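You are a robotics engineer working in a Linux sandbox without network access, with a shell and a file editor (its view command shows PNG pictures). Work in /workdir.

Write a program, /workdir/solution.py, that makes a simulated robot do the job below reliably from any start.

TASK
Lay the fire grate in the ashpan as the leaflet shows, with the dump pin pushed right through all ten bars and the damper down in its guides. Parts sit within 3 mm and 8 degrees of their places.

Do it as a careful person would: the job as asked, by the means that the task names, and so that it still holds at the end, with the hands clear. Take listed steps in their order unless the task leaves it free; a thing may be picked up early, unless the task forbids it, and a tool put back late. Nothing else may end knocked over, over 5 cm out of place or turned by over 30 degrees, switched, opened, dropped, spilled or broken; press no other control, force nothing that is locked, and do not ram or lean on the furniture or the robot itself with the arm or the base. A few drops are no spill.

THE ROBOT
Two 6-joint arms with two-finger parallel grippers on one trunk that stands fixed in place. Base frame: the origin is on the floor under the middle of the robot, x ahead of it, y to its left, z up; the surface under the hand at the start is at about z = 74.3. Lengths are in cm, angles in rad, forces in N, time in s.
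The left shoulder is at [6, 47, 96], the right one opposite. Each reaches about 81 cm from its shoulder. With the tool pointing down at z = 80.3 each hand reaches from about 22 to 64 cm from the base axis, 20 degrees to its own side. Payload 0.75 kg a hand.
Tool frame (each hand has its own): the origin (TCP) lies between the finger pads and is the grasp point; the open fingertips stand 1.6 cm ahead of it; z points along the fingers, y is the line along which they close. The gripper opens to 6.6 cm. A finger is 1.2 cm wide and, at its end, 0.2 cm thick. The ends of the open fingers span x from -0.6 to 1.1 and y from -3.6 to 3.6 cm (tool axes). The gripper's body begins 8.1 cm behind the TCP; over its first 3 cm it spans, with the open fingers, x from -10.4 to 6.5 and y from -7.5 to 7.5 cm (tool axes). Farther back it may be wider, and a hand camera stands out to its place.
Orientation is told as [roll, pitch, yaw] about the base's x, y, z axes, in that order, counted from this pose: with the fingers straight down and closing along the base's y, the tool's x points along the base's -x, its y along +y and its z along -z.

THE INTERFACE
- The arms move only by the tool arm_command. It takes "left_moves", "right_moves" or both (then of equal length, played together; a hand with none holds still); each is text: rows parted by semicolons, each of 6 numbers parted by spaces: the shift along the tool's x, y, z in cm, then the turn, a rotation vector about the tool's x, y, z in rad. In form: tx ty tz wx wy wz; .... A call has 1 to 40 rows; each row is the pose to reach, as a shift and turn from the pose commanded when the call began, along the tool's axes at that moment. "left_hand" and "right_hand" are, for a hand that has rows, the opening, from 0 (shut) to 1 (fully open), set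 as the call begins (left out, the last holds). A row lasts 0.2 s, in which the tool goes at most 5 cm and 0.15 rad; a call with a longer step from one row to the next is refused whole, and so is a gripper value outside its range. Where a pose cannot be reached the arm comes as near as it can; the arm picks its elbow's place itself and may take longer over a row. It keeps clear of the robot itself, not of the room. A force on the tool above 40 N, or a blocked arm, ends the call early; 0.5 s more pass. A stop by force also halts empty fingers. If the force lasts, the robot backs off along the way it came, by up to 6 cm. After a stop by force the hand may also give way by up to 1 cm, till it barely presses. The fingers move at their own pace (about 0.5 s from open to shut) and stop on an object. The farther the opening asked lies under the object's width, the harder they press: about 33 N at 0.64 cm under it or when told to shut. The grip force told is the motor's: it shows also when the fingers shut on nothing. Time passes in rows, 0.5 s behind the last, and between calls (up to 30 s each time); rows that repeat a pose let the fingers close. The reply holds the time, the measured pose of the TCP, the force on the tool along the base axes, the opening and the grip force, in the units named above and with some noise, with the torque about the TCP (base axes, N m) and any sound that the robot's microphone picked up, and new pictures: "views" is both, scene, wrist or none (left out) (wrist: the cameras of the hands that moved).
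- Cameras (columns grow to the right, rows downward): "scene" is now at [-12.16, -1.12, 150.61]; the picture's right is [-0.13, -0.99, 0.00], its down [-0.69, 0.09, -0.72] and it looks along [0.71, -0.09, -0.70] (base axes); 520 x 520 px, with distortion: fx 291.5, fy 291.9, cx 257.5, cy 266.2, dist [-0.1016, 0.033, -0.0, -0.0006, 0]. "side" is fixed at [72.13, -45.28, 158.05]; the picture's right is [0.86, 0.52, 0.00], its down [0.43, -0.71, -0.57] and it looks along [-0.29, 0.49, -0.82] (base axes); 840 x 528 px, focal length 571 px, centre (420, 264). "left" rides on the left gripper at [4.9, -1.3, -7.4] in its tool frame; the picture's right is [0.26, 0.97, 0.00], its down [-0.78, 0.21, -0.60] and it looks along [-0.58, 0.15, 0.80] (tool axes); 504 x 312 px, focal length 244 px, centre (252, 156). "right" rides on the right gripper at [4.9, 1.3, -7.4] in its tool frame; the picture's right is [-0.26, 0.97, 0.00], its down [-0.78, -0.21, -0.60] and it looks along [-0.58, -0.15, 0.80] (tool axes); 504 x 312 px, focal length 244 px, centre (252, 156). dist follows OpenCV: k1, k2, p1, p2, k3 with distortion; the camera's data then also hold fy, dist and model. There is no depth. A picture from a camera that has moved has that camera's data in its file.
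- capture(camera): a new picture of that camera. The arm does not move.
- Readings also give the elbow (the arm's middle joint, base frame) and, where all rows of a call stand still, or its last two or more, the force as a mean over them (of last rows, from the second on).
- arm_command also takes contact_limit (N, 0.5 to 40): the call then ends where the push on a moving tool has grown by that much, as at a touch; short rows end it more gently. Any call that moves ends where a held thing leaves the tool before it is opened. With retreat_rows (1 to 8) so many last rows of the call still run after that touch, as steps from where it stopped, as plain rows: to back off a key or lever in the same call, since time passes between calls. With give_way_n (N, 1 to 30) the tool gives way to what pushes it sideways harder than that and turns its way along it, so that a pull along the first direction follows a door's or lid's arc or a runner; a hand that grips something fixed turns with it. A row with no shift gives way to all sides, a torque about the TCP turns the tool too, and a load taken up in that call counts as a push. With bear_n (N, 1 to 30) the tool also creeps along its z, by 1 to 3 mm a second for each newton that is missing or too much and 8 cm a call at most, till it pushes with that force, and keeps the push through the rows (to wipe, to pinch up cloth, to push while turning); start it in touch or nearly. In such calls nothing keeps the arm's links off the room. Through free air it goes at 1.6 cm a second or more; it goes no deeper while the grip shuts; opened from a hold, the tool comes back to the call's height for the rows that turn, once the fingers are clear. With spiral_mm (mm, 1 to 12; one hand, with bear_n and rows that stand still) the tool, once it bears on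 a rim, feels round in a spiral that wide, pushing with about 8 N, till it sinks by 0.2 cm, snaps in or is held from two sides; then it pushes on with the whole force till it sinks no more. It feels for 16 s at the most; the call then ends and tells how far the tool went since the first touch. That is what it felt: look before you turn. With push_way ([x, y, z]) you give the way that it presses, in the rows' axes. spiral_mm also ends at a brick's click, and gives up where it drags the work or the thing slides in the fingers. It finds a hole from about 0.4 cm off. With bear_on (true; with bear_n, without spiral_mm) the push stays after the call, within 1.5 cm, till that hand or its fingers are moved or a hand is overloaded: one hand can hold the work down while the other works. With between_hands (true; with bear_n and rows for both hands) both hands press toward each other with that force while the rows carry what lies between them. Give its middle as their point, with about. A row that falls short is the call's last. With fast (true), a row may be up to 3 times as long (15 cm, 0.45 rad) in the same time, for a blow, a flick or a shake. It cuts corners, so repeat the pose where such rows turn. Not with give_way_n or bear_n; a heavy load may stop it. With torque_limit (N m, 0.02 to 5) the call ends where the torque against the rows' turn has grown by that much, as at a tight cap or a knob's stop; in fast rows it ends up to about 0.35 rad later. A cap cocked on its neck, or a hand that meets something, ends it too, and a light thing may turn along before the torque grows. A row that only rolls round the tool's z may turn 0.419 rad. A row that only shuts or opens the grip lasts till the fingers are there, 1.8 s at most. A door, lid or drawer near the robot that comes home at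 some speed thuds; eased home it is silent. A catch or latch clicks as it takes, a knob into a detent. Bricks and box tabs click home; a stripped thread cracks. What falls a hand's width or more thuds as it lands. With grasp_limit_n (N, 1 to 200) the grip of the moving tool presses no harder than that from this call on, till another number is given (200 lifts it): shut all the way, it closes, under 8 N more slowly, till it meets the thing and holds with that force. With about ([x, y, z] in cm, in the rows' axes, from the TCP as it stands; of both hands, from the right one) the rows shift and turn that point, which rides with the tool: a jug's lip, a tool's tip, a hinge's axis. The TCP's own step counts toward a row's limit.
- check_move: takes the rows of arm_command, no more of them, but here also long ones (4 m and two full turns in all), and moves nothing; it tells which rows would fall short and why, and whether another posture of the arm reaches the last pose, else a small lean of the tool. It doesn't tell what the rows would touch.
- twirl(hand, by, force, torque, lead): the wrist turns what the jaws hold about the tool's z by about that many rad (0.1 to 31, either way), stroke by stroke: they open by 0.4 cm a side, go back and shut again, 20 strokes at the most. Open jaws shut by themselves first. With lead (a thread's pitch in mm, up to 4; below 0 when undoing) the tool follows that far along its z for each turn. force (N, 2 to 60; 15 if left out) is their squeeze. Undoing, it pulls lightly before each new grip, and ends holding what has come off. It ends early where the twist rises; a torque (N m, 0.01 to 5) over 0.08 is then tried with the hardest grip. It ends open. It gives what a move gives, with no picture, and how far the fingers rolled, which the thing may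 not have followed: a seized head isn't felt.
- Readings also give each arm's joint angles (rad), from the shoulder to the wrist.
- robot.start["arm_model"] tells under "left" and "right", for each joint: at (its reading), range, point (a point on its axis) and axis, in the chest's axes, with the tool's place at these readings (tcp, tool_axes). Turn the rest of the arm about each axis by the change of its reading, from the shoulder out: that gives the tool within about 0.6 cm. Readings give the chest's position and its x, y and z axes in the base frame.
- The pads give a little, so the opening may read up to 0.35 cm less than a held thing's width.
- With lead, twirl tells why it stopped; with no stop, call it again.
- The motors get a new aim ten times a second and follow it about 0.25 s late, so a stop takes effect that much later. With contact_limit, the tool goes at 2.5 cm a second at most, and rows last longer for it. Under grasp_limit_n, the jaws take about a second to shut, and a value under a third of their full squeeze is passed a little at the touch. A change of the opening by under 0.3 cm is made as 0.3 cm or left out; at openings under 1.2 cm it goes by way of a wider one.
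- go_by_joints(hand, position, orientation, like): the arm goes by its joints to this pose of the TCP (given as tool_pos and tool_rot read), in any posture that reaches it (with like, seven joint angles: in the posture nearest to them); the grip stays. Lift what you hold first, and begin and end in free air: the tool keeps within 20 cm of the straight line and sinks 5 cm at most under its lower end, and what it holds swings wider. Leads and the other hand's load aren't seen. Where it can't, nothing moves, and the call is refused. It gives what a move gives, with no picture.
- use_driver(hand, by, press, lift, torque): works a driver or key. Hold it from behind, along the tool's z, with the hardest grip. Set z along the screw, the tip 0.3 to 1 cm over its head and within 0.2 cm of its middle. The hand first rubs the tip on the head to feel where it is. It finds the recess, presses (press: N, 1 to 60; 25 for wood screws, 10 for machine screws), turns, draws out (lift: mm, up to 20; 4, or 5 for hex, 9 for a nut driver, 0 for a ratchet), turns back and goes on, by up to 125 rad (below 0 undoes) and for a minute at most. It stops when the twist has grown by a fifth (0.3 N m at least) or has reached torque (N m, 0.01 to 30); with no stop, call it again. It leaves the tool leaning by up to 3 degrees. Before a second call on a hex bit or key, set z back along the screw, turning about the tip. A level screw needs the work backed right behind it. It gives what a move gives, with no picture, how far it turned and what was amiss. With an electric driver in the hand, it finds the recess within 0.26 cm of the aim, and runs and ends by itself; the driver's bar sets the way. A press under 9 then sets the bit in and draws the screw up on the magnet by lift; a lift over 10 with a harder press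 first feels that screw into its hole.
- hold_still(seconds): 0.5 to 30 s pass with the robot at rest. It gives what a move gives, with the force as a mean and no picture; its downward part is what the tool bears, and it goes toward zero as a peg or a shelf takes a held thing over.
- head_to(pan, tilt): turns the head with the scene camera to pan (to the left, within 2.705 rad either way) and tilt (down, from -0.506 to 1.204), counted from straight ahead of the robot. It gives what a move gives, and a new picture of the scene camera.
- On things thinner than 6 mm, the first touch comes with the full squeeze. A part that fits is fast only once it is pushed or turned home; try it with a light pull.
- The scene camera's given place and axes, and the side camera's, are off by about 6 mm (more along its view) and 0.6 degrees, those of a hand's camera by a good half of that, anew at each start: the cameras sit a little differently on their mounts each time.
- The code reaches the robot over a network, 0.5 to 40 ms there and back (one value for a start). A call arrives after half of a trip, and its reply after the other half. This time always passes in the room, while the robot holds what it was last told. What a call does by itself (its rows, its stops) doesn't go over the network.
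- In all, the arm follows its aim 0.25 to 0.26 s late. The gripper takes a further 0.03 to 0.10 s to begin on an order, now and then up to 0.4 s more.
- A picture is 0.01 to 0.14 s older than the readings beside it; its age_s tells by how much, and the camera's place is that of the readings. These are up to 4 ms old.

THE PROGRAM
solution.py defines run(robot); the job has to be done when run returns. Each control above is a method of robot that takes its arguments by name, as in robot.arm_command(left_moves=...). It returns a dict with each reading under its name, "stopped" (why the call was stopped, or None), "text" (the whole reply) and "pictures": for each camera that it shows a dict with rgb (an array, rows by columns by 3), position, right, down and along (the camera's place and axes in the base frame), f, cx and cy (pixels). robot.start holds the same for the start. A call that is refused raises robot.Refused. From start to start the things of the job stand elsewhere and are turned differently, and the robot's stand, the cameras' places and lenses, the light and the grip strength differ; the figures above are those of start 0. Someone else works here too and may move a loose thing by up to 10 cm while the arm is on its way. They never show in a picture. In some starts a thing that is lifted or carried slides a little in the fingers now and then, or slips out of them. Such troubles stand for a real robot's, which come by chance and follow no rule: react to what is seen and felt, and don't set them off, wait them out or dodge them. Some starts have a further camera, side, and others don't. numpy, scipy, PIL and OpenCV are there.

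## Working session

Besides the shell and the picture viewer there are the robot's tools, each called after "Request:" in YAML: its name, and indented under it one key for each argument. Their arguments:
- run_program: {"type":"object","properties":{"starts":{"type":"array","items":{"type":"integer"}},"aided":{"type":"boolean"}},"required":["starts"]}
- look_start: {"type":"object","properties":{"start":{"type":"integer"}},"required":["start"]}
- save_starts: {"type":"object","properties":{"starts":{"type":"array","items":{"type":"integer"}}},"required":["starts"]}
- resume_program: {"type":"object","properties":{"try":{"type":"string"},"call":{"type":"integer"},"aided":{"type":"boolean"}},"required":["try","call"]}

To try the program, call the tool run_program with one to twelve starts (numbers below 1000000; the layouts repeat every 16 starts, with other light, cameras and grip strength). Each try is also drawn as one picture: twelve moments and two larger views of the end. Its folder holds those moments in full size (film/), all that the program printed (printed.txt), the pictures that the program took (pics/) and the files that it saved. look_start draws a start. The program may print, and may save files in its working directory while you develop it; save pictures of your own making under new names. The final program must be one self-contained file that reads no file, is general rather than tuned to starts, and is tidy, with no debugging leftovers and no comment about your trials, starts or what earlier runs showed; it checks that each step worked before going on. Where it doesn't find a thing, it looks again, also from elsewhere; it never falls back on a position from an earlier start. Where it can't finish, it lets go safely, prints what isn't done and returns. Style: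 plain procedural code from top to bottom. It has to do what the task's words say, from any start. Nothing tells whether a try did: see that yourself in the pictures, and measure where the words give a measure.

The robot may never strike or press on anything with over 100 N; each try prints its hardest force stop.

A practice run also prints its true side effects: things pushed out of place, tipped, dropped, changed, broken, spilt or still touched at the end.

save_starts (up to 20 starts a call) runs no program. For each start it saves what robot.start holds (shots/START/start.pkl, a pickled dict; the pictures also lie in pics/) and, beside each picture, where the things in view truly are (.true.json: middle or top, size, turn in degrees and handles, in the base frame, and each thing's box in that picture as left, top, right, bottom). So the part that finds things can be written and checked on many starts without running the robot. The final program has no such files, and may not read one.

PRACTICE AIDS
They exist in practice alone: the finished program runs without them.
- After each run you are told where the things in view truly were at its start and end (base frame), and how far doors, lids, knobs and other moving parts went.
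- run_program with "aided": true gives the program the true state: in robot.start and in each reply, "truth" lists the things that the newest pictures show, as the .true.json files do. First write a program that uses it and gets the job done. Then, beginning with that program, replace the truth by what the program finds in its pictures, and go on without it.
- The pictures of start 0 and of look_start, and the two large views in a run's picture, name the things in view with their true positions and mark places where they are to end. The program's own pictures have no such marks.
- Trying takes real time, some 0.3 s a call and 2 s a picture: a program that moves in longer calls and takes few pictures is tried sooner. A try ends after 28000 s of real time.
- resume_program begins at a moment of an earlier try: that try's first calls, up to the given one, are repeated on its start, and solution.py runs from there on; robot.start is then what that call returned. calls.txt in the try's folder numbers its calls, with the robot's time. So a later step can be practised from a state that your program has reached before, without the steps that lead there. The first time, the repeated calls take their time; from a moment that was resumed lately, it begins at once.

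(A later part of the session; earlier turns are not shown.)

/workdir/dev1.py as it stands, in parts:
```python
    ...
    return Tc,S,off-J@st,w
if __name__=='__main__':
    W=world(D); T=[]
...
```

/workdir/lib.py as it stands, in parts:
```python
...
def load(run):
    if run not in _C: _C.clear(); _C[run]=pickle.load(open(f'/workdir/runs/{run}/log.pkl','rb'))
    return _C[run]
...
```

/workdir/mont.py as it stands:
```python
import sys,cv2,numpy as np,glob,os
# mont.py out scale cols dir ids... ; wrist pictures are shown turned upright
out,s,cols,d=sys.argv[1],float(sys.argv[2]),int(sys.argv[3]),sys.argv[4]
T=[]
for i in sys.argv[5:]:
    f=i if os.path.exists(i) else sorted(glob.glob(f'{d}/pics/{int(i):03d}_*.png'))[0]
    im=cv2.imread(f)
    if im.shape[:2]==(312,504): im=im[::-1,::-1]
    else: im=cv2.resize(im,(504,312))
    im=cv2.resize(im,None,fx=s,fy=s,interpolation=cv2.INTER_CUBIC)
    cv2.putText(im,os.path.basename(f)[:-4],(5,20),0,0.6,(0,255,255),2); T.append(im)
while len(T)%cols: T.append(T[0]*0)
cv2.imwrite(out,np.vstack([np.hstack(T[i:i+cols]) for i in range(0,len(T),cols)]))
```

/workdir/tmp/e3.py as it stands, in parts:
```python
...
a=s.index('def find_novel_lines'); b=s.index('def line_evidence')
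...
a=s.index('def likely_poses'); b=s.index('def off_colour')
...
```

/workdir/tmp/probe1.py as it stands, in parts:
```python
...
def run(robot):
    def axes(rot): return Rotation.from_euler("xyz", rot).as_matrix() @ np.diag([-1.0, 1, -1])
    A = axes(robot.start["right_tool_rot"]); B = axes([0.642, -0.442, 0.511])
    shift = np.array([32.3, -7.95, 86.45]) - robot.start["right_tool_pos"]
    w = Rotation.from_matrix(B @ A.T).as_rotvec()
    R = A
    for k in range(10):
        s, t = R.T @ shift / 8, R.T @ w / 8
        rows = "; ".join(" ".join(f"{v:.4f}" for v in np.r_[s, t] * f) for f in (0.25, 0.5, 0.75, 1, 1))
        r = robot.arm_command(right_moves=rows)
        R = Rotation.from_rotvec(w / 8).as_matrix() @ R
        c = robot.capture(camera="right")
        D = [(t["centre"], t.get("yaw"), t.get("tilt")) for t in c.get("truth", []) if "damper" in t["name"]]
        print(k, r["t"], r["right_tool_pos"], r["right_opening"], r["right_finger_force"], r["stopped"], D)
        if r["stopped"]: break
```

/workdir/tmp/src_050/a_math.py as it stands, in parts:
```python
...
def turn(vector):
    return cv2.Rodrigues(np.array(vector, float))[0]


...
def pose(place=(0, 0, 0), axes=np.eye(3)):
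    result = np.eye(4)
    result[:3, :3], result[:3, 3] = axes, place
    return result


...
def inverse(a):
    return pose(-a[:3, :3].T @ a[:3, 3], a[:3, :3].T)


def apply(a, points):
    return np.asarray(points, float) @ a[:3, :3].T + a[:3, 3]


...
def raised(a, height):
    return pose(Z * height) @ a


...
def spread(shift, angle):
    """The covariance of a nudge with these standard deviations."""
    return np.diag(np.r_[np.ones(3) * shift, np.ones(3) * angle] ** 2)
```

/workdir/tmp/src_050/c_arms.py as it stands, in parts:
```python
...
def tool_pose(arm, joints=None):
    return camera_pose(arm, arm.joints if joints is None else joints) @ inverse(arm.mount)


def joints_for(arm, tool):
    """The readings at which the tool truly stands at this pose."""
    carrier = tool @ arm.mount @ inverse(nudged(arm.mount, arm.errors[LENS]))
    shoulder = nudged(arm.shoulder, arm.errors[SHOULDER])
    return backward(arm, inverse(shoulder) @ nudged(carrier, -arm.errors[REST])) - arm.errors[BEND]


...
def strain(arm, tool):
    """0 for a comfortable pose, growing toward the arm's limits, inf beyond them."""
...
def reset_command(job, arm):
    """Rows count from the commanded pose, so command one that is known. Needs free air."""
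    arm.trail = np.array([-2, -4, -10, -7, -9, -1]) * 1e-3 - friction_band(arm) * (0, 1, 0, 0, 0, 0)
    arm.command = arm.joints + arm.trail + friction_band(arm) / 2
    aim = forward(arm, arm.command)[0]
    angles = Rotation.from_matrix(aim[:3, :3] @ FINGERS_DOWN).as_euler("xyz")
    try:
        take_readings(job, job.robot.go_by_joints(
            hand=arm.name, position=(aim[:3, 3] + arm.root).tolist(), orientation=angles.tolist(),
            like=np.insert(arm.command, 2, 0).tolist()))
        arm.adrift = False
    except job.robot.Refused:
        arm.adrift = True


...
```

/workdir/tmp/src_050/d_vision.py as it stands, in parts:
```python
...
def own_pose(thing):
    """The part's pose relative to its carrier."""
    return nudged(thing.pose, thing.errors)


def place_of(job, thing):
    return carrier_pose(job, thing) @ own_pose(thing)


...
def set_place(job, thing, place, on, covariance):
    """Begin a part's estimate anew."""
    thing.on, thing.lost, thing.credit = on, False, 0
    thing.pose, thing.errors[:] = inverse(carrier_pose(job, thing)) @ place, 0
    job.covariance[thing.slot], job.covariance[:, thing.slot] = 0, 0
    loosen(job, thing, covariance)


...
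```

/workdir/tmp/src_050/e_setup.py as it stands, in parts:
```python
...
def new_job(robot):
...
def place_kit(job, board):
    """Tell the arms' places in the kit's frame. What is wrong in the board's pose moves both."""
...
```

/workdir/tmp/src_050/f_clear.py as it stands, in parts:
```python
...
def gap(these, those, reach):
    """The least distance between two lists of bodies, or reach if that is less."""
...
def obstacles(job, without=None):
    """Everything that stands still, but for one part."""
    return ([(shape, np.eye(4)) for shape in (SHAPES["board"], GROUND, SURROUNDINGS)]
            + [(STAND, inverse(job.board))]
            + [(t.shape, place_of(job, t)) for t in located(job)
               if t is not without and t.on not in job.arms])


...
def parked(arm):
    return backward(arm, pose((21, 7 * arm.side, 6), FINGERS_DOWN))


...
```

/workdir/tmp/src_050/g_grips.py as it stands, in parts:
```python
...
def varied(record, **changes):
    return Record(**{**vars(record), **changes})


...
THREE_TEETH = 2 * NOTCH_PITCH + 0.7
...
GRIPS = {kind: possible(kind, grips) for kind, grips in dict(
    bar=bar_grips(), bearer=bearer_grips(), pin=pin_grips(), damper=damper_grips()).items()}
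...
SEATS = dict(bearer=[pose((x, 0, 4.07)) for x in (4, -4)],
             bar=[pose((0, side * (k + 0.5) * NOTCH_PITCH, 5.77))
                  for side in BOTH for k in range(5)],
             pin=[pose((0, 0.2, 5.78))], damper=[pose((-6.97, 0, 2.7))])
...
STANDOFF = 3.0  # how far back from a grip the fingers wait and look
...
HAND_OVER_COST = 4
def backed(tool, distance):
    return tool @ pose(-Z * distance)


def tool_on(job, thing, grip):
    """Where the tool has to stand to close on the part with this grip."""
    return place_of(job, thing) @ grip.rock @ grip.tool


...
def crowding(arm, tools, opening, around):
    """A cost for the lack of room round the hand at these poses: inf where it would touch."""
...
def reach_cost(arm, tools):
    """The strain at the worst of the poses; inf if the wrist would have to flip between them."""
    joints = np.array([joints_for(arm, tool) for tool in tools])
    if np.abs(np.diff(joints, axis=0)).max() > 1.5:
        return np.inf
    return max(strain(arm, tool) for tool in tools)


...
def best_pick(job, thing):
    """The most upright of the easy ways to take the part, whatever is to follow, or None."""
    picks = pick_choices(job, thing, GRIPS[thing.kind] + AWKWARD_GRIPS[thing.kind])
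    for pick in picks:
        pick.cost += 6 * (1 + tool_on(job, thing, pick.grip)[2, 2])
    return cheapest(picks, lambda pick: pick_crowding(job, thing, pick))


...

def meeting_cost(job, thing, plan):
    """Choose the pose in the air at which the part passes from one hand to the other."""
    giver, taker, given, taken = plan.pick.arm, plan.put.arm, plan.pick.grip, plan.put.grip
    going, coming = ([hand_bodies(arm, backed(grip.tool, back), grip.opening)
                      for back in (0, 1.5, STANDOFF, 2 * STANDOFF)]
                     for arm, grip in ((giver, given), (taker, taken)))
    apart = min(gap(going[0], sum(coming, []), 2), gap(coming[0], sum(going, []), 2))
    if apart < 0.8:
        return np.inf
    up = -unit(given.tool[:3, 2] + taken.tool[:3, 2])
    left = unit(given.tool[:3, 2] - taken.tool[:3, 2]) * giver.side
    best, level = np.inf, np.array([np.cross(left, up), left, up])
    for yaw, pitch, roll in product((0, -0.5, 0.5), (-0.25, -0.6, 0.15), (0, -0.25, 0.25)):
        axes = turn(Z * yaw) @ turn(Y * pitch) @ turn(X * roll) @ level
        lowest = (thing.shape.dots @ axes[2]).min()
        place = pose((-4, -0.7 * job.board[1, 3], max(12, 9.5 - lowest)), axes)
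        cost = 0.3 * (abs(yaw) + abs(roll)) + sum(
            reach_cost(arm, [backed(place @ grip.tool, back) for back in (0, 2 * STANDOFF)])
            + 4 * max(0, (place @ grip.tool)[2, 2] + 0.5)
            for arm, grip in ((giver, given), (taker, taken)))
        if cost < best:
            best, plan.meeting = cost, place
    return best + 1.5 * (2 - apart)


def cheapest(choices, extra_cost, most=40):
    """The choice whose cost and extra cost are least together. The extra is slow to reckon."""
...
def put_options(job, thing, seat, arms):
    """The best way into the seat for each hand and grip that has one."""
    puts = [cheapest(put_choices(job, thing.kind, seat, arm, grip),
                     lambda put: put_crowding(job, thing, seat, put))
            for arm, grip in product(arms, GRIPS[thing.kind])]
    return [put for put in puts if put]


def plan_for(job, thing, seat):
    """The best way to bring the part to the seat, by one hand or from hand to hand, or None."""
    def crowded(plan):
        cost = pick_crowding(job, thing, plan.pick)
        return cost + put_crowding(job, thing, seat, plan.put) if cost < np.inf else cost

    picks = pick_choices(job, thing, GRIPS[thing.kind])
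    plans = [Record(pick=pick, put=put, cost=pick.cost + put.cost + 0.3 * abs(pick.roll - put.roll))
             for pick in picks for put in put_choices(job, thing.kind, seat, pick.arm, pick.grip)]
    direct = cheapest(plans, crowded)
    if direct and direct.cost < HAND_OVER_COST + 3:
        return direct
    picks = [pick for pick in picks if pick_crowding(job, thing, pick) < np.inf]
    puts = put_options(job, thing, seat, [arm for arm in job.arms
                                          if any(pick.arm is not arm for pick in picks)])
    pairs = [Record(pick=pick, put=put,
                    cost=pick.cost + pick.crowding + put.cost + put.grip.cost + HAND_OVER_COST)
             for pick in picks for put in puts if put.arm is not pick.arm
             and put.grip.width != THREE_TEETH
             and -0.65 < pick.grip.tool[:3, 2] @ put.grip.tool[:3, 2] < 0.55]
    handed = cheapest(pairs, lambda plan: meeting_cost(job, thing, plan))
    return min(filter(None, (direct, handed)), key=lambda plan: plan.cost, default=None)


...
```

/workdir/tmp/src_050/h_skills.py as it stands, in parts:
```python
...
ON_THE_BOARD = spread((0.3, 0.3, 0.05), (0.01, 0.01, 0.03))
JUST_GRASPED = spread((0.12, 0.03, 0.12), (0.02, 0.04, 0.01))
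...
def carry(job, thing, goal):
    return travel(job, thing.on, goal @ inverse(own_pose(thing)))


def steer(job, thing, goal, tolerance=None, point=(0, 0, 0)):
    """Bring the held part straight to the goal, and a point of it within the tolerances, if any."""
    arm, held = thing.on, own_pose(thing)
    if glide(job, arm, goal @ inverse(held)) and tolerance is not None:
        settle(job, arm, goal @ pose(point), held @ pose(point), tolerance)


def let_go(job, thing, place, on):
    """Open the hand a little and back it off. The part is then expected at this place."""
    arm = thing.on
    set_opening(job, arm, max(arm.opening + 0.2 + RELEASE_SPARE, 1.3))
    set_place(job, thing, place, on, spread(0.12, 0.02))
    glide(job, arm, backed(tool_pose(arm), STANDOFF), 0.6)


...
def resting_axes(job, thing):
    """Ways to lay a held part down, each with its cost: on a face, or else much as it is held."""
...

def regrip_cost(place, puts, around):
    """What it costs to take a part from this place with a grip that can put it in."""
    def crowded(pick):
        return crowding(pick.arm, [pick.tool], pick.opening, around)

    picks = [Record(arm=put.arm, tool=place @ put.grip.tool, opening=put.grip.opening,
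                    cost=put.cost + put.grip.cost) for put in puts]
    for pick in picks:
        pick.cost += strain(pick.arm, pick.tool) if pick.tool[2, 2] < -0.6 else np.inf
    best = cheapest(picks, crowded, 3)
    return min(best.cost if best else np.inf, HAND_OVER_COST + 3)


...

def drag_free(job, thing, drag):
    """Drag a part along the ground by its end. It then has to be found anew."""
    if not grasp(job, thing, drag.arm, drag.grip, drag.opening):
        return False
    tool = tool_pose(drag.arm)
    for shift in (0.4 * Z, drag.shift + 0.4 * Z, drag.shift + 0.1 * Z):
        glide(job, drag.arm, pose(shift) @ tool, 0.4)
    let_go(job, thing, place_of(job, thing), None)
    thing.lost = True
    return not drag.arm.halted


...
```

View /workdir/runs/054_start119/film.png

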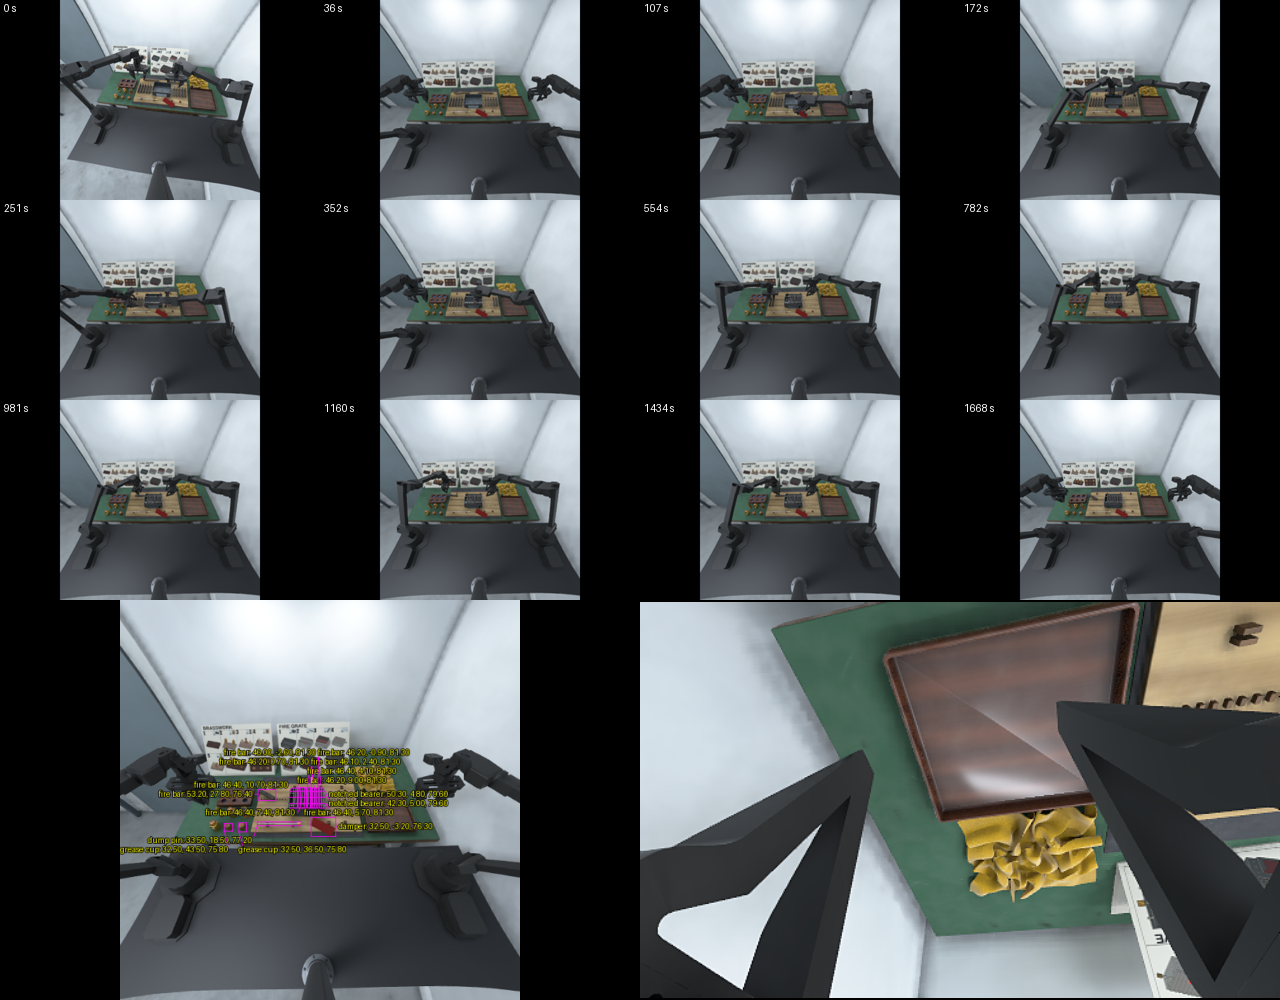

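```bash
cd /workdir; awk '$2>380' runs/054_start119/calls.txt | tr '\n' ';' | sed 's/arm_command/A/g; s/capture/C/g; s/ s / /g; s/go_by_joints/GBJ/g; s/\.[0-9] / /g'; echo; ls runs/054_start119/pics | grep png | tail -170 | sed 's/.png//; s/_left/l/; s/_right/r/' | tr '\n' ' '
```

```text
215 381 A;216 383 A;217 383 C;218 386 A;219 386 C;220 386 C;221 389 A;222 390 A;223 391 A;224 392 A;225 393 A;226 394 A;227 395 A;228 396 C;229 396 C;230 398 A;231 399 A;232 399 C;233 399 C;234 401 A;235 403 A;236 403 C;237 403 C;238 411 A;239 411 C;240 413 A;241 413 C;242 415 A;243 416 A;244 418 A;245 420 A;246 420 C;247 423 A;248 423 C;249 423 C;250 426 A;251 426 C;252 426 C;253 428 A;254 428 C;255 428 C;256 430 A;257 432 A;258 432 C;259 432 C;260 442 A;261 443 A;262 448 A;263 448 C;264 449 A;265 451 A;266 451 C;267 453 A;268 454 A;269 457 A;270 457 C;271 460 A;272 465 A;273 465 C;274 465 C;275 467 A;276 467 C;277 467 C;278 470 A;279 470 C;280 470 C;281 472 A;282 474 A;283 474 C;284 474 C;285 482 A;286 482 C;287 484 A;288 485 A;289 487 A;290 487 C;291 488 A;292 490 A;293 492 A;294 492 C;295 496 A;296 497 A;297 497 C;298 497 C;299 499 A;300 500 A;301 500 C;302 500 C;303 503 A;304 504 A;305 504 C;306 504 C;307 507 A;308 509 A;309 509 C;310 509 C;311 517 A;312 517 C;313 519 A;314 519 C;315 521 A;316 522 A;317 523 A;318 524 A;319 526 A;320 528 A;321 528 C;322 531 A;323 532 A;324 532 C;325 532 C;326 535 A;327 536 A;328 537 A;329 537 C;330 537 C;331 540 A;332 541 A;333 541 C;334 541 C;335 543 A;336 545 A;337 545 C;338 545 C;339 553 A;340 553 C;341 555 A;342 555 C;343 557 A;344 558 A;345 561 A;346 566 A;347 566 GBJ;348 569 A;349 573 A;350 574 GBJ;351 577 A;352 577 C;353 582 A;354 582 C;355 585 A;356 585 C;357 590 A;358 590 C;359 599 A;360 599 C;361 605 A;362 606 A;363 606 C;364 609 A;365 609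 C;366 631 A;367 631 C;368 633 A;369 633 C;370 635 A;371 637 A;372 639 A;373 639 C;374 643 A;375 647 A;376 647 C;377 647 C;378 650 A;379 650 C;380 650 C;381 652 A;382 652 C;383 652 C;384 655 A;385 657 A;386 657 C;387 657 C;388 664 A;389 664 C;390 666 A;391 666 C;392 668 A;393 670 A;394 672 A;395 672 C;396 675 A;397 698 A;398 700 A;399 703 A;400 704 A;401 708 A;402 708 C;403 714 A;404 715 A;405 715 C;406 719 A;407 719 C;408 724 A;409 728 A;410 728 C;411 739 A;412 741 A;413 741 C;414 746 A;415 747 A;416 747 C;417 751 A;418 751 C;419 771 A;420 773 A;421 773 C;422 775 A;423 775 C;424 776 A;425 778 A;426 782 A;427 782 C;428 785 A;429 803 A;430 806 A;431 808 A;432 810 A;433 814 A;434 814 C;435 819 A;436 820 A;437 820 C;438 824 A;439 824 C;440 829 A;441 833 A;442 833 C;443 844 A;444 846 A;445 846 C;446 851 A;447 852 A;448 852 C;449 855 A;450 855 C;451 876 A;452 878 A;453 878 C;454 880 A;455 880 C;456 881 A;457 883 A;458 887 A;459 887 C;460 890 A;461 908 A;462 911 A;463 913 A;464 915 A;465 919 A;466 919 C;467 924 A;468 926 A;469 926 C;470 929 A;471 929 C;472 935 A;473 938 A;474 938 C;475 949 A;476 951 A;477 951 C;478 956 A;479 957 A;480 957 C;481 961 A;482 961 C;483 981 A;484 982 A;485 982 C;486 984 A;487 984 C;488 986 A;489 988 A;490 991 A;491 991 C;492 995 A;493 1016 A;494 1020 A;495 1023 A;496 1025 A;497 1027 A;498 1032 A;499 1032 C;500 1037 A;501 1039 A;502 1039 C;503 1042 A;504 1042 C;505 1048 A;506 1051 A;507 1051 C;508 1062 A;509 1064 A;510 1064 C;511 1069 A;512 1070 A;513 1070 C;514 1074 A;515 1074 C;516 1101 A;517 1101 C;518 1103 A;519 1104 A;520 1106 A;521 1106 C;522 1108 A;523 1108 C;524 1109 A;525 1110 A;526 1111 A;527 1114 A;528 1117 A;529 1120 A;530 1123 A;531 1126 A;532 1126 C;533 1131 A;534 1132 A;535 1133 C;536 1137 A;537 1137 C;538 1142 A;539 1144 A;540 1144 C;541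 1155 A;542 1155 C;543 1160 A;544 1160 C;545 1164 A;546 1164 C;547 1183 A;548 1183 C;549 1185 A;550 1185 C;551 1186 A;552 1188 A;553 1192 A;554 1192 C;555 1195 A;556 1213 A;557 1216 A;558 1218 A;559 1220 A;560 1225 A;561 1226 A;562 1226 C;563 1231 A;564 1233 A;565 1233 C;566 1236 A;567 1236 C;568 1241 A;569 1244 A;570 1244 C;571 1256 A;572 1259 A;573 1259 C;574 1261 A;575 1261 C;576 1263 A;577 1263 C;578 1284 A;579 1287 A;580 1287 C;581 1289 A;582 1289 C;583 1291 A;584 1292 A;585 1293 A;586 1294 A;587 1297 A;588 1297 C;589 1300 A;590 1320 A;591 1322 A;592 1324 A;593 1326 A;594 1331 A;595 1331 C;596 1336 A;597 1337 A;598 1337 C;599 1341 A;600 1341 C;601 1346 A;602 1349 A;603 1349 C;604 1361 A;605 1364 A;606 1364 C;607 1366 A;608 1366 C;609 1369 A;610 1369 C;611 1390 A;612 1393 A;613 1393 C;614 1395 A;615 1395 C;616 1397 A;617 1399 A;618 1402 A;619 1402 C;620 1406 A;621 1427 A;622 1429 A;623 1432 A;624 1434 A;625 1437 A;626 1437 C;627 1443 A;628 1444 A;629 1444 C;630 1448 A;631 1448 C;632 1453 A;633 1457 A;634 1457 C;635 1469 A;636 1470 A;637 1470 C;638 1475 A;639 1476 A;640 1476 C;641 1480 A;642 1480 C;643 1511 A;644 1512 A;645 1513 C;646 1515 A;647 1515 C;648 1518 A;649 1518 C;650 1520 A;651 1523 A;652 1526 A;653 1528 A;654 1532 A;655 1537 A;656 1541 A;657 1541 C;658 1546 A;659 1548 A;660 1548 C;661 1552 A;662 1552 C;663 1557 A;664 1560 A;665 1560 C;666 1571 A;667 1571 C;668 1576 A;669 1576 C;670 1580 A;671 1580 C;672 1603 A;673 1605 A;674 1605 C;675 1607 A;676 1607 C;677 1609 A;678 1611 A;679 1614 A;680 1614 C;681 1618 A;682 1638 A;683 1643 A;684 1644 GBJ;685 1647 A;686 1647 GBJ;687 1654 A;688 1656 A;689 1659 A;690 1661 A;691 1663 A;692 1668 A;
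238l 239r 242r 244r 249r 251l 252r 261l 262r 265l 266r 269l 270r 272r 274r 280r 282l 283r 285l 286r 288l 289r 292l 293r 298l 301l 305l 308r 309l 312r 313l 315r 316l 319r 320l 322l 326l 331l 334r 335l 338r 339l 342r 343l 346r 347l 349l 352l 359l 362r 363l 367r 368l 371r 372l 375r 376l 379l 381l 391l 393l 396l 398l 400l 403l 405l 408l 410l 414l 417r 418l 420r 421l 423r 424l 427r 428l 430l 433l 437l 445l 448l 450l 453l 457l 460l 462l 465l 467l 472l 479l 482l 485l 488l 491l 494l 496l 500l 502l 506l 513l 517l 519l 522l 525l 528l 530l 534l 536l 540l 548l 552l 554l 557l 560l 563l 565l 568l 572l 574l 583l 586l 588l 591l 593l 596l 598l 600l 602l 606l 615l 618l 620l 623l 626l 628l 630l 633l 635l 642l 649l 652l 654l 657l 661l 663l 665l 668l 670l 674l 682l 685l 687l 690l 693l 696l 698l 702l 704l 706l 714l 717l 719l 722l 724l 726l 728l 732l 734l 738l 
```

```bash
cd /workdir && python mont.py tmp/m.png 1.0 4 runs/054_start119 379 381 391 396 430 433 437 445 448 465 467 472 496 500 502 506 557 560 563 565
```

```text
(no output)
```

View /workdir/tmp/m.png

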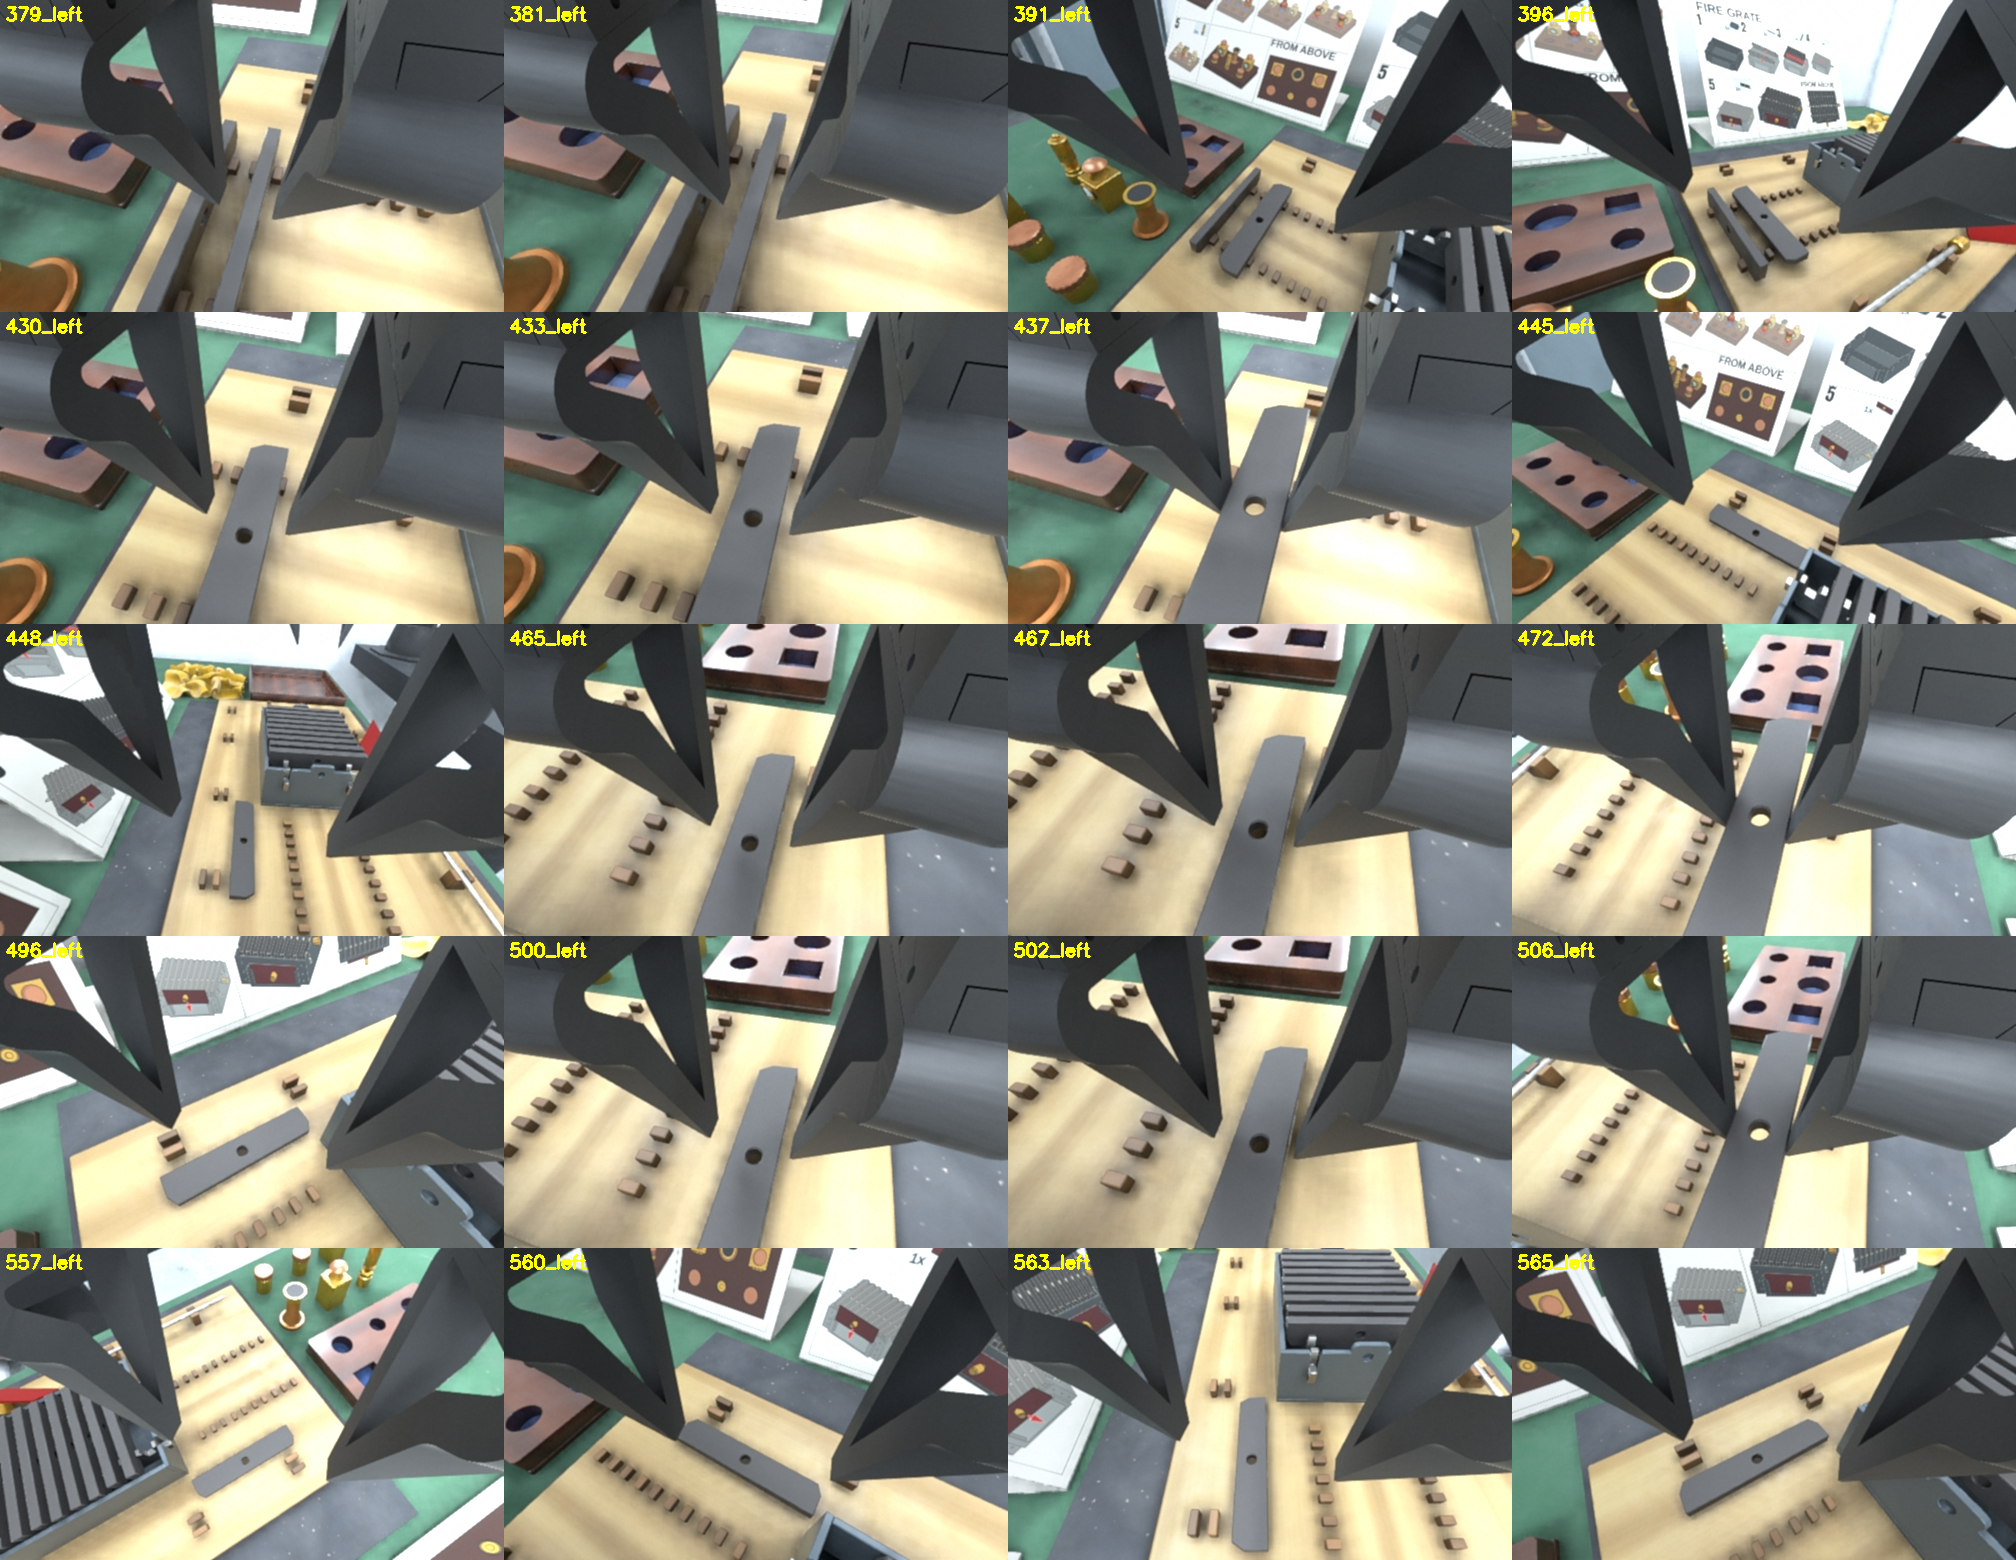

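```bash
cd /workdir && cat > tmp/h4.py <<'E'
import sys; sys.path.insert(0,'/workdir')
from lib import *
start=pickle.load(open('/workdir/shots/7/start.pkl','rb'))
def make(b,skip,nbars=10):
    job=new_job(Record(start=start)); place_kit(job,pose((b[0],b[1],75.5)))
    for arm in job.arms: arm.joints=parked(arm); arm.opening=6.6
    k={}
    for t in job.things[1:13]:
        i=k.get(t.kind,0); k[t.kind]=i+1
        if t.kind=='bearer' or i<skip or (i>skip and nbars==10): set_place(job,t,SEATS[t.kind][i],job.pan,spread(0.05,0.01))
    return job,job.things[3+skip]
if __name__=='__main__':
  for b in [(46,5),(46,0),(46,-5),(51,-5),(56,5)]:
    for s in (4,9,5,0):
        job,t=make(b,s,0)
        P=put_options(job,t,SEATS['bar'][s],job.arms)
        print(b,'seat',SEATS['bar'][s][1,3].round(1),{a.name:(len([p for p in P if p.arm is a]),round(min([p.cost+p.grip.cost for p in P if p.arm is a],default=99),1)) for a in job.arms},flush=True)
E
python tmp/h4.py; cat src/fb_find.py | sed -n '/^def search/,$p'
```

```text
(46, 5) seat -7.5 {'right': (136, np.float64(2.2)), 'left': (52, np.float64(2.9))}
(46, 5) seat 7.5 {'right': (0, 99), 'left': (142, np.float64(1.9))}
(46, 5) seat 0.8 {'right': (2, np.float64(9.1)), 'left': (176, np.float64(1.7))}
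(46, 5) seat -0.8 {'right': (216, np.float64(0.8)), 'left': (286, np.float64(0.3))}
(46, 0) seat -7.5 {'right': (142, np.float64(1.9)), 'left': (0, 99)}
(46, 0) seat 7.5 {'right': (0, 99), 'left': (142, np.float64(1.9))}
(46, 0) seat 0.8 {'right': (104, np.float64(2.7)), 'left': (176, np.float64(2.2))}
(46, 0) seat -0.8 {'right': (286, np.float64(0.5)), 'left': (264, np.float64(0.5))}
(46, -5) seat -7.5 {'right': (142, np.float64(1.9)), 'left': (0, 99)}
(46, -5) seat 7.5 {'right': (52, np.float64(2.9)), 'left': (136, np.float64(2.2))}
(46, -5) seat 0.8 {'right': (176, np.float64(1.8)), 'left': (106, np.float64(3.9))}
(46, -5) seat -0.8 {'right': (286, np.float64(0.3)), 'left': (182, np.float64(1.3))}
(51, -5) seat -7.5 {'right': (142, np.float64(1.9)), 'left': (0, 99)}
(51, -5) seat 7.5 {'right': (10, np.float64(4.9)), 'left': (96, np.float64(2.7))}
(51, -5) seat 0.8 {'right': (122, np.float64(2.3)), 'left': (46, np.float64(5.1))}
(51, -5) seat -0.8 {'right': (286, np.float64(0.3)), 'left': (94, np.float64(3.0))}
(56, 5) seat -7.5 {'right': (52, np.float64(4.0)), 'left': (0, 99)}
(56, 5) seat 7.5 {'right': (0, 99), 'left': (132, np.float64(2.2))}
(56, 5) seat 0.8 {'right': (0, 99), 'left': (118, np.float64(2.7))}
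(56, 5) seat -0.8 {'right': (56, np.float64(4.4)), 'left': (208, np.float64(0.6))}
def search(job, thing):
    """Find a lost part, in its hand or near where it was, or else anywhere about the board."""
    last, held = place_of(job, thing), thing.on in job.arms
    others = [np.array([x, y, 1.0]) for x in (-12, 9) for y in (-22, 0, 22)]
    others.sort(key=lambda centre: np.linalg.norm(centre - last[:3, 3]))
    seats = [place_of(job, job.pan) @ seat for seat in SEATS.get(thing.kind, [])]
    guesses = [last] + [place for place in HOLDERS[thing.kind] + seats
                        if np.linalg.norm(between(last, place)[:2]) < 7 and not held]
    for centre in [last[:3, 3]] if held else [last[:3, 3] * (1, 1, 0) + 2 * Z] + others:
        views = views_round(job, centre, 27, 4)
        fit = best_pose(job, views, thing, centre, guesses) if len(views) > 1 else None
        if fit:
            views += views_round(job, fit.place[:3, 3], 20, 3)
            fit = best_pose(job, views, thing, fit.place[:3, 3], [fit.place])
        if fit and fit.score > max(50, 0.12 * fit.shown):
            set_place(job, thing, fit.place, thing.on if held else None, spread(0.08, 0.015))
            return True
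    return False
```

```bash
cd /workdir && python - <<'E'
p='src/h_skills.py'; s=open(p).read()
a=s.index('def regrip_cost'); b=s.index('def drag_free')
new='''def retakes(job, thing, seat):
    """Each hand and grip from which a part can get to the seat, with what that costs."""
    puts = put_options(job, thing, seat, job.arms)
    ways = [Record(arm=put.arm, grip=put.grip, cost=put.cost + put.grip.cost) for put in puts]
    for arm, grip in product(job.arms, GRIPS[thing.kind]):
        costs = [put.cost + put.grip.cost for put in puts if passable(arm, grip, put)]
        if costs:
            ways.append(Record(arm=arm, grip=grip, cost=grip.cost + HAND_OVER_COST + min(costs)))
    return ways


def retake_cost(place, ways, around):
    """What it costs to take a part from this place in one of these ways."""
    def crowded(pick):
        cost = strain(pick.arm, pick.tool)
        tools = [backed(pick.tool, back) for back in (pick.grip.short, STANDOFF)]
        return cost + crowding(pick.arm, tools, pick.grip.least, around) if cost < np.inf else cost

    best = cheapest([varied(way, tool=place @ way.grip.rock @ way.grip.tool) for way in ways
                     if place[2] @ way.grip.rock @ way.grip.tool[:, 2] < -0.6], crowded, 3)
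    return min(best.cost if best else np.inf, 20)


def resting_place(job, thing, seat):
    """A free patch of the board for a held part, from where it is easy to bring to the seat."""
    def awkward(choice):
        room = gap([(thing.shape, raised(choice.place, 0.7))], around, 0.9)
        if room < 0.2:
            return np.inf
        tools = [backed(choice.place @ tool, back) for back in (0, STANDOFF)]
        cost = 4 * (0.9 - room) + crowding(arm, tools, arm.opening + 1, around)
        return cost + retake_cost(choice.place, ways, around) if ways and cost < np.inf else cost

    arm, tool, around = thing.on, inverse(own_pose(thing)), obstacles(job)
    ways = [] if seat is None else retakes(job, thing, seat)
    choices = []
    for (axes, cost), x, y, up in product(resting_axes(job, thing), (-12.5, -10, 0, 9.5),
                                          range(-20, 21, 5), (0.2, 0.6)):
        place = pose((x, y, up - (thing.shape.dots @ axes[2]).min()), axes)
        on_board = (np.abs(apply(place, thing.shape.dots)[:, :2]) < (15, 26)).all()
        if on_board and (place @ tool)[2, 2] < -0.45:
            cost += reach_cost(arm, [place @ tool, raised(place @ tool, 5)]) + 3 * up
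            choices.append(Record(place=place, cost=cost + 0.1 * np.linalg.norm(place[:2, 3])))
    best = cheapest(choices, awkward, 150)
    return best.place if best else None


def set_down(job, thing, seat=None):
    """Lay a held part down on the board. There it has to be found anew."""
    place = resting_place(job, thing, seat)
    if place is None or not carry(job, thing, raised(place, 4)):
        return False
    steer(job, thing, place)
    let_go(job, thing, place_of(job, thing), None)
    thing.lost = True
    return True


'''
s=s[:a]+new+s[b:]; open(p,'w').write(s)
p='src/g_grips.py'; s=open(p).read()
old='''             for pick in picks for put in puts if put.arm is not pick.arm
             and put.grip.width != THREE_TEETH
             and -0.65 < pick.grip.tool[:3, 2] @ put.grip.tool[:3, 2] < 0.55]
'''
new='''             for pick in picks for put in puts if passable(pick.arm, pick.grip, put)]
'''
assert old in s; s=s.replace(old,new)
old='def meeting_cost('
new='''def passable(arm, grip, put):
    """Whether a part held so lies well for the other hand to take it over with a sure grip."""
    return (put.arm is not arm and put.grip.width != THREE_TEETH
            and -0.65 < grip.tool[:3, 2] @ put.grip.tool[:3, 2] < 0.55)


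def meeting_cost('''
s=s.replace(old,new); open(p,'w').write(s)
E
cat > tmp/h5.py <<'E'
import sys; sys.path.insert(0,'/workdir'); sys.path.insert(0,'/workdir/tmp')
from h4 import *
def hold(job,t,pick):
    tool=tool_on(job,t,pick.grip); arm=pick.arm
    arm.joints=joints_for(arm,raised(tool,5)); arm.grip=pick.grip; arm.opening=pick.grip.width
    set_place(job,t,tool_pose(arm)@inverse(pick.grip.tool),arm,JUST_GRASPED)
def chain(job,t,seat):
    out=[]
    for step in range(6):
        plan=plan_for(job,t,seat)
        if plan: return out+['OK %s>%s %.0f'%(plan.pick.arm.name[0],plan.put.arm.name[0],plan.cost)]
        if t.on in job.arms:
            t0=time.time(); place=resting_place(job,t,seat); arm=t.on
            if place is None: return out+['NO PLACE']
            place=raised(place,-apply(place,t.shape.dots)[:,2].min())
            set_place(job,t,place,None,ON_THE_BOARD); arm.joints=parked(arm); arm.opening=6.6
            out.append('down(%.0f %.0f yaw %.0f up %.1f, %.0fs)'%(*place[:2,3],np.degrees(np.arctan2(*place[1::-1,t.shape.half.argmax()])),place[2,2],time.time()-t0))
        else:
            pick=best_pick(job,t)
            if not pick: return out+['NO PICK']
            hold(job,t,pick); out.append('pick '+pick.arm.name[0])
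    return out+['STUCK']
if __name__=='__main__':
  for b in eval(sys.argv[1]):
    for s in (2,4,5,7,9):
        job,t=make(b,s,0); side=np.sign(SEATS['bar'][s][1,3])
        set_place(job,t,pose((0,side*(12.8+2.9*(s%5)-1.3*(s%5>0)+0.3*(s%5==0)),0.76+0.38),turn(X*np.pi/2)),None,ON_THE_BOARD)
        print(b,'seat',SEATS['bar'][s][1,3].round(1),*chain(job,t,SEATS['bar'][s]),flush=True)
E
(timeout 550 python tmp/h5.py "[(46,5),(46,0),(51,-5)]" > tmp/o1.txt 2>&1 &); timeout 550 python tmp/h5.py "[(56,5),(46,-5)]" > tmp/o2.txt 2>&1; sleep 20; cat tmp/o1.txt tmp/o2.txt
```

```text
(46, 5) seat -4.1 OK r>l 9
(46, 5) seat -7.5 OK r>l 10
(46, 5) seat 0.8 NO PICK
(46, 5) seat 4.1 pick l down(10 15 yaw 90 up 0.0, 13s) pick l down(10 15 yaw -90 up 0.0, 13s) pick l down(10 15 yaw 90 up 0.0, 13s) STUCK
(46, 5) seat 7.5 pick l down(10 15 yaw 90 up 0.0, 13s) pick l down(10 15 yaw -90 up 0.0, 11s) pick l down(10 15 yaw 90 up 0.0, 12s) STUCK
(46, 0) seat -4.1 OK r>l 11
(46, 0) seat -7.5 pick r down(10 -15 yaw -90 up 0.0, 13s) pick r down(10 -15 yaw -90 up 0.0, 13s) pick r down(10 -15 yaw -90 up 0.0, 13s) STUCK
(46, 0) seat 0.8 NO PICK
(46, 0) seat 4.1 OK l>r 10
(46, 0) seat 7.5 pick l down(10 15 yaw 90 up 0.0, 13s) pick l down(10 15 yaw 90 up 0.0, 13s) pick l down(10 15 yaw 90 up 0.0, 13s) STUCK
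(56, 5) seat -4.1 OK r>l 12
(56, 5) seat -7.5 pick r down(0 -20 yaw 45 up 0.0, 11s) pick r down(0 -20 yaw 45 up 0.0, 11s) pick r down(0 -20 yaw 45 up 0.0, 11s) STUCK
(56, 5) seat 0.8 NO PICK
(56, 5) seat 4.1 pick l down(0 15 yaw 180 up 0.0, 12s) pick l down(0 15 yaw 135 up 0.0, 11s) pick l down(0 15 yaw 135 up 0.0, 10s) STUCK
(56, 5) seat 7.5 pick l down(0 15 yaw 180 up 0.0, 11s) pick l down(0 15 yaw 135 up 0.0, 12s) pick l down(0 15 yaw 135 up 0.0, 12s) STUCK
(46, -5) seat -4.1 pick r down(10 -15 yaw -90 up 0.0, 12s) pick r down(10 -15 yaw 90 up 0.0, 12s) pick r down(10 -15 yaw -90 up 0.0, 12s) STUCK
(46, -5) seat -7.5 pick r down(10 -15 yaw -90 up 0.0, 12s) pick r down(10 -15 yaw 90 up 0.0, 12s) pick r down(10 -15 yaw -90 up 0.0, 12s) STUCK
(46, -5) seat 0.8 NO PICK
(46, -5) seat 4.1 OK l>r 9
(46, -5) seat 7.5 OK l>r 9
```

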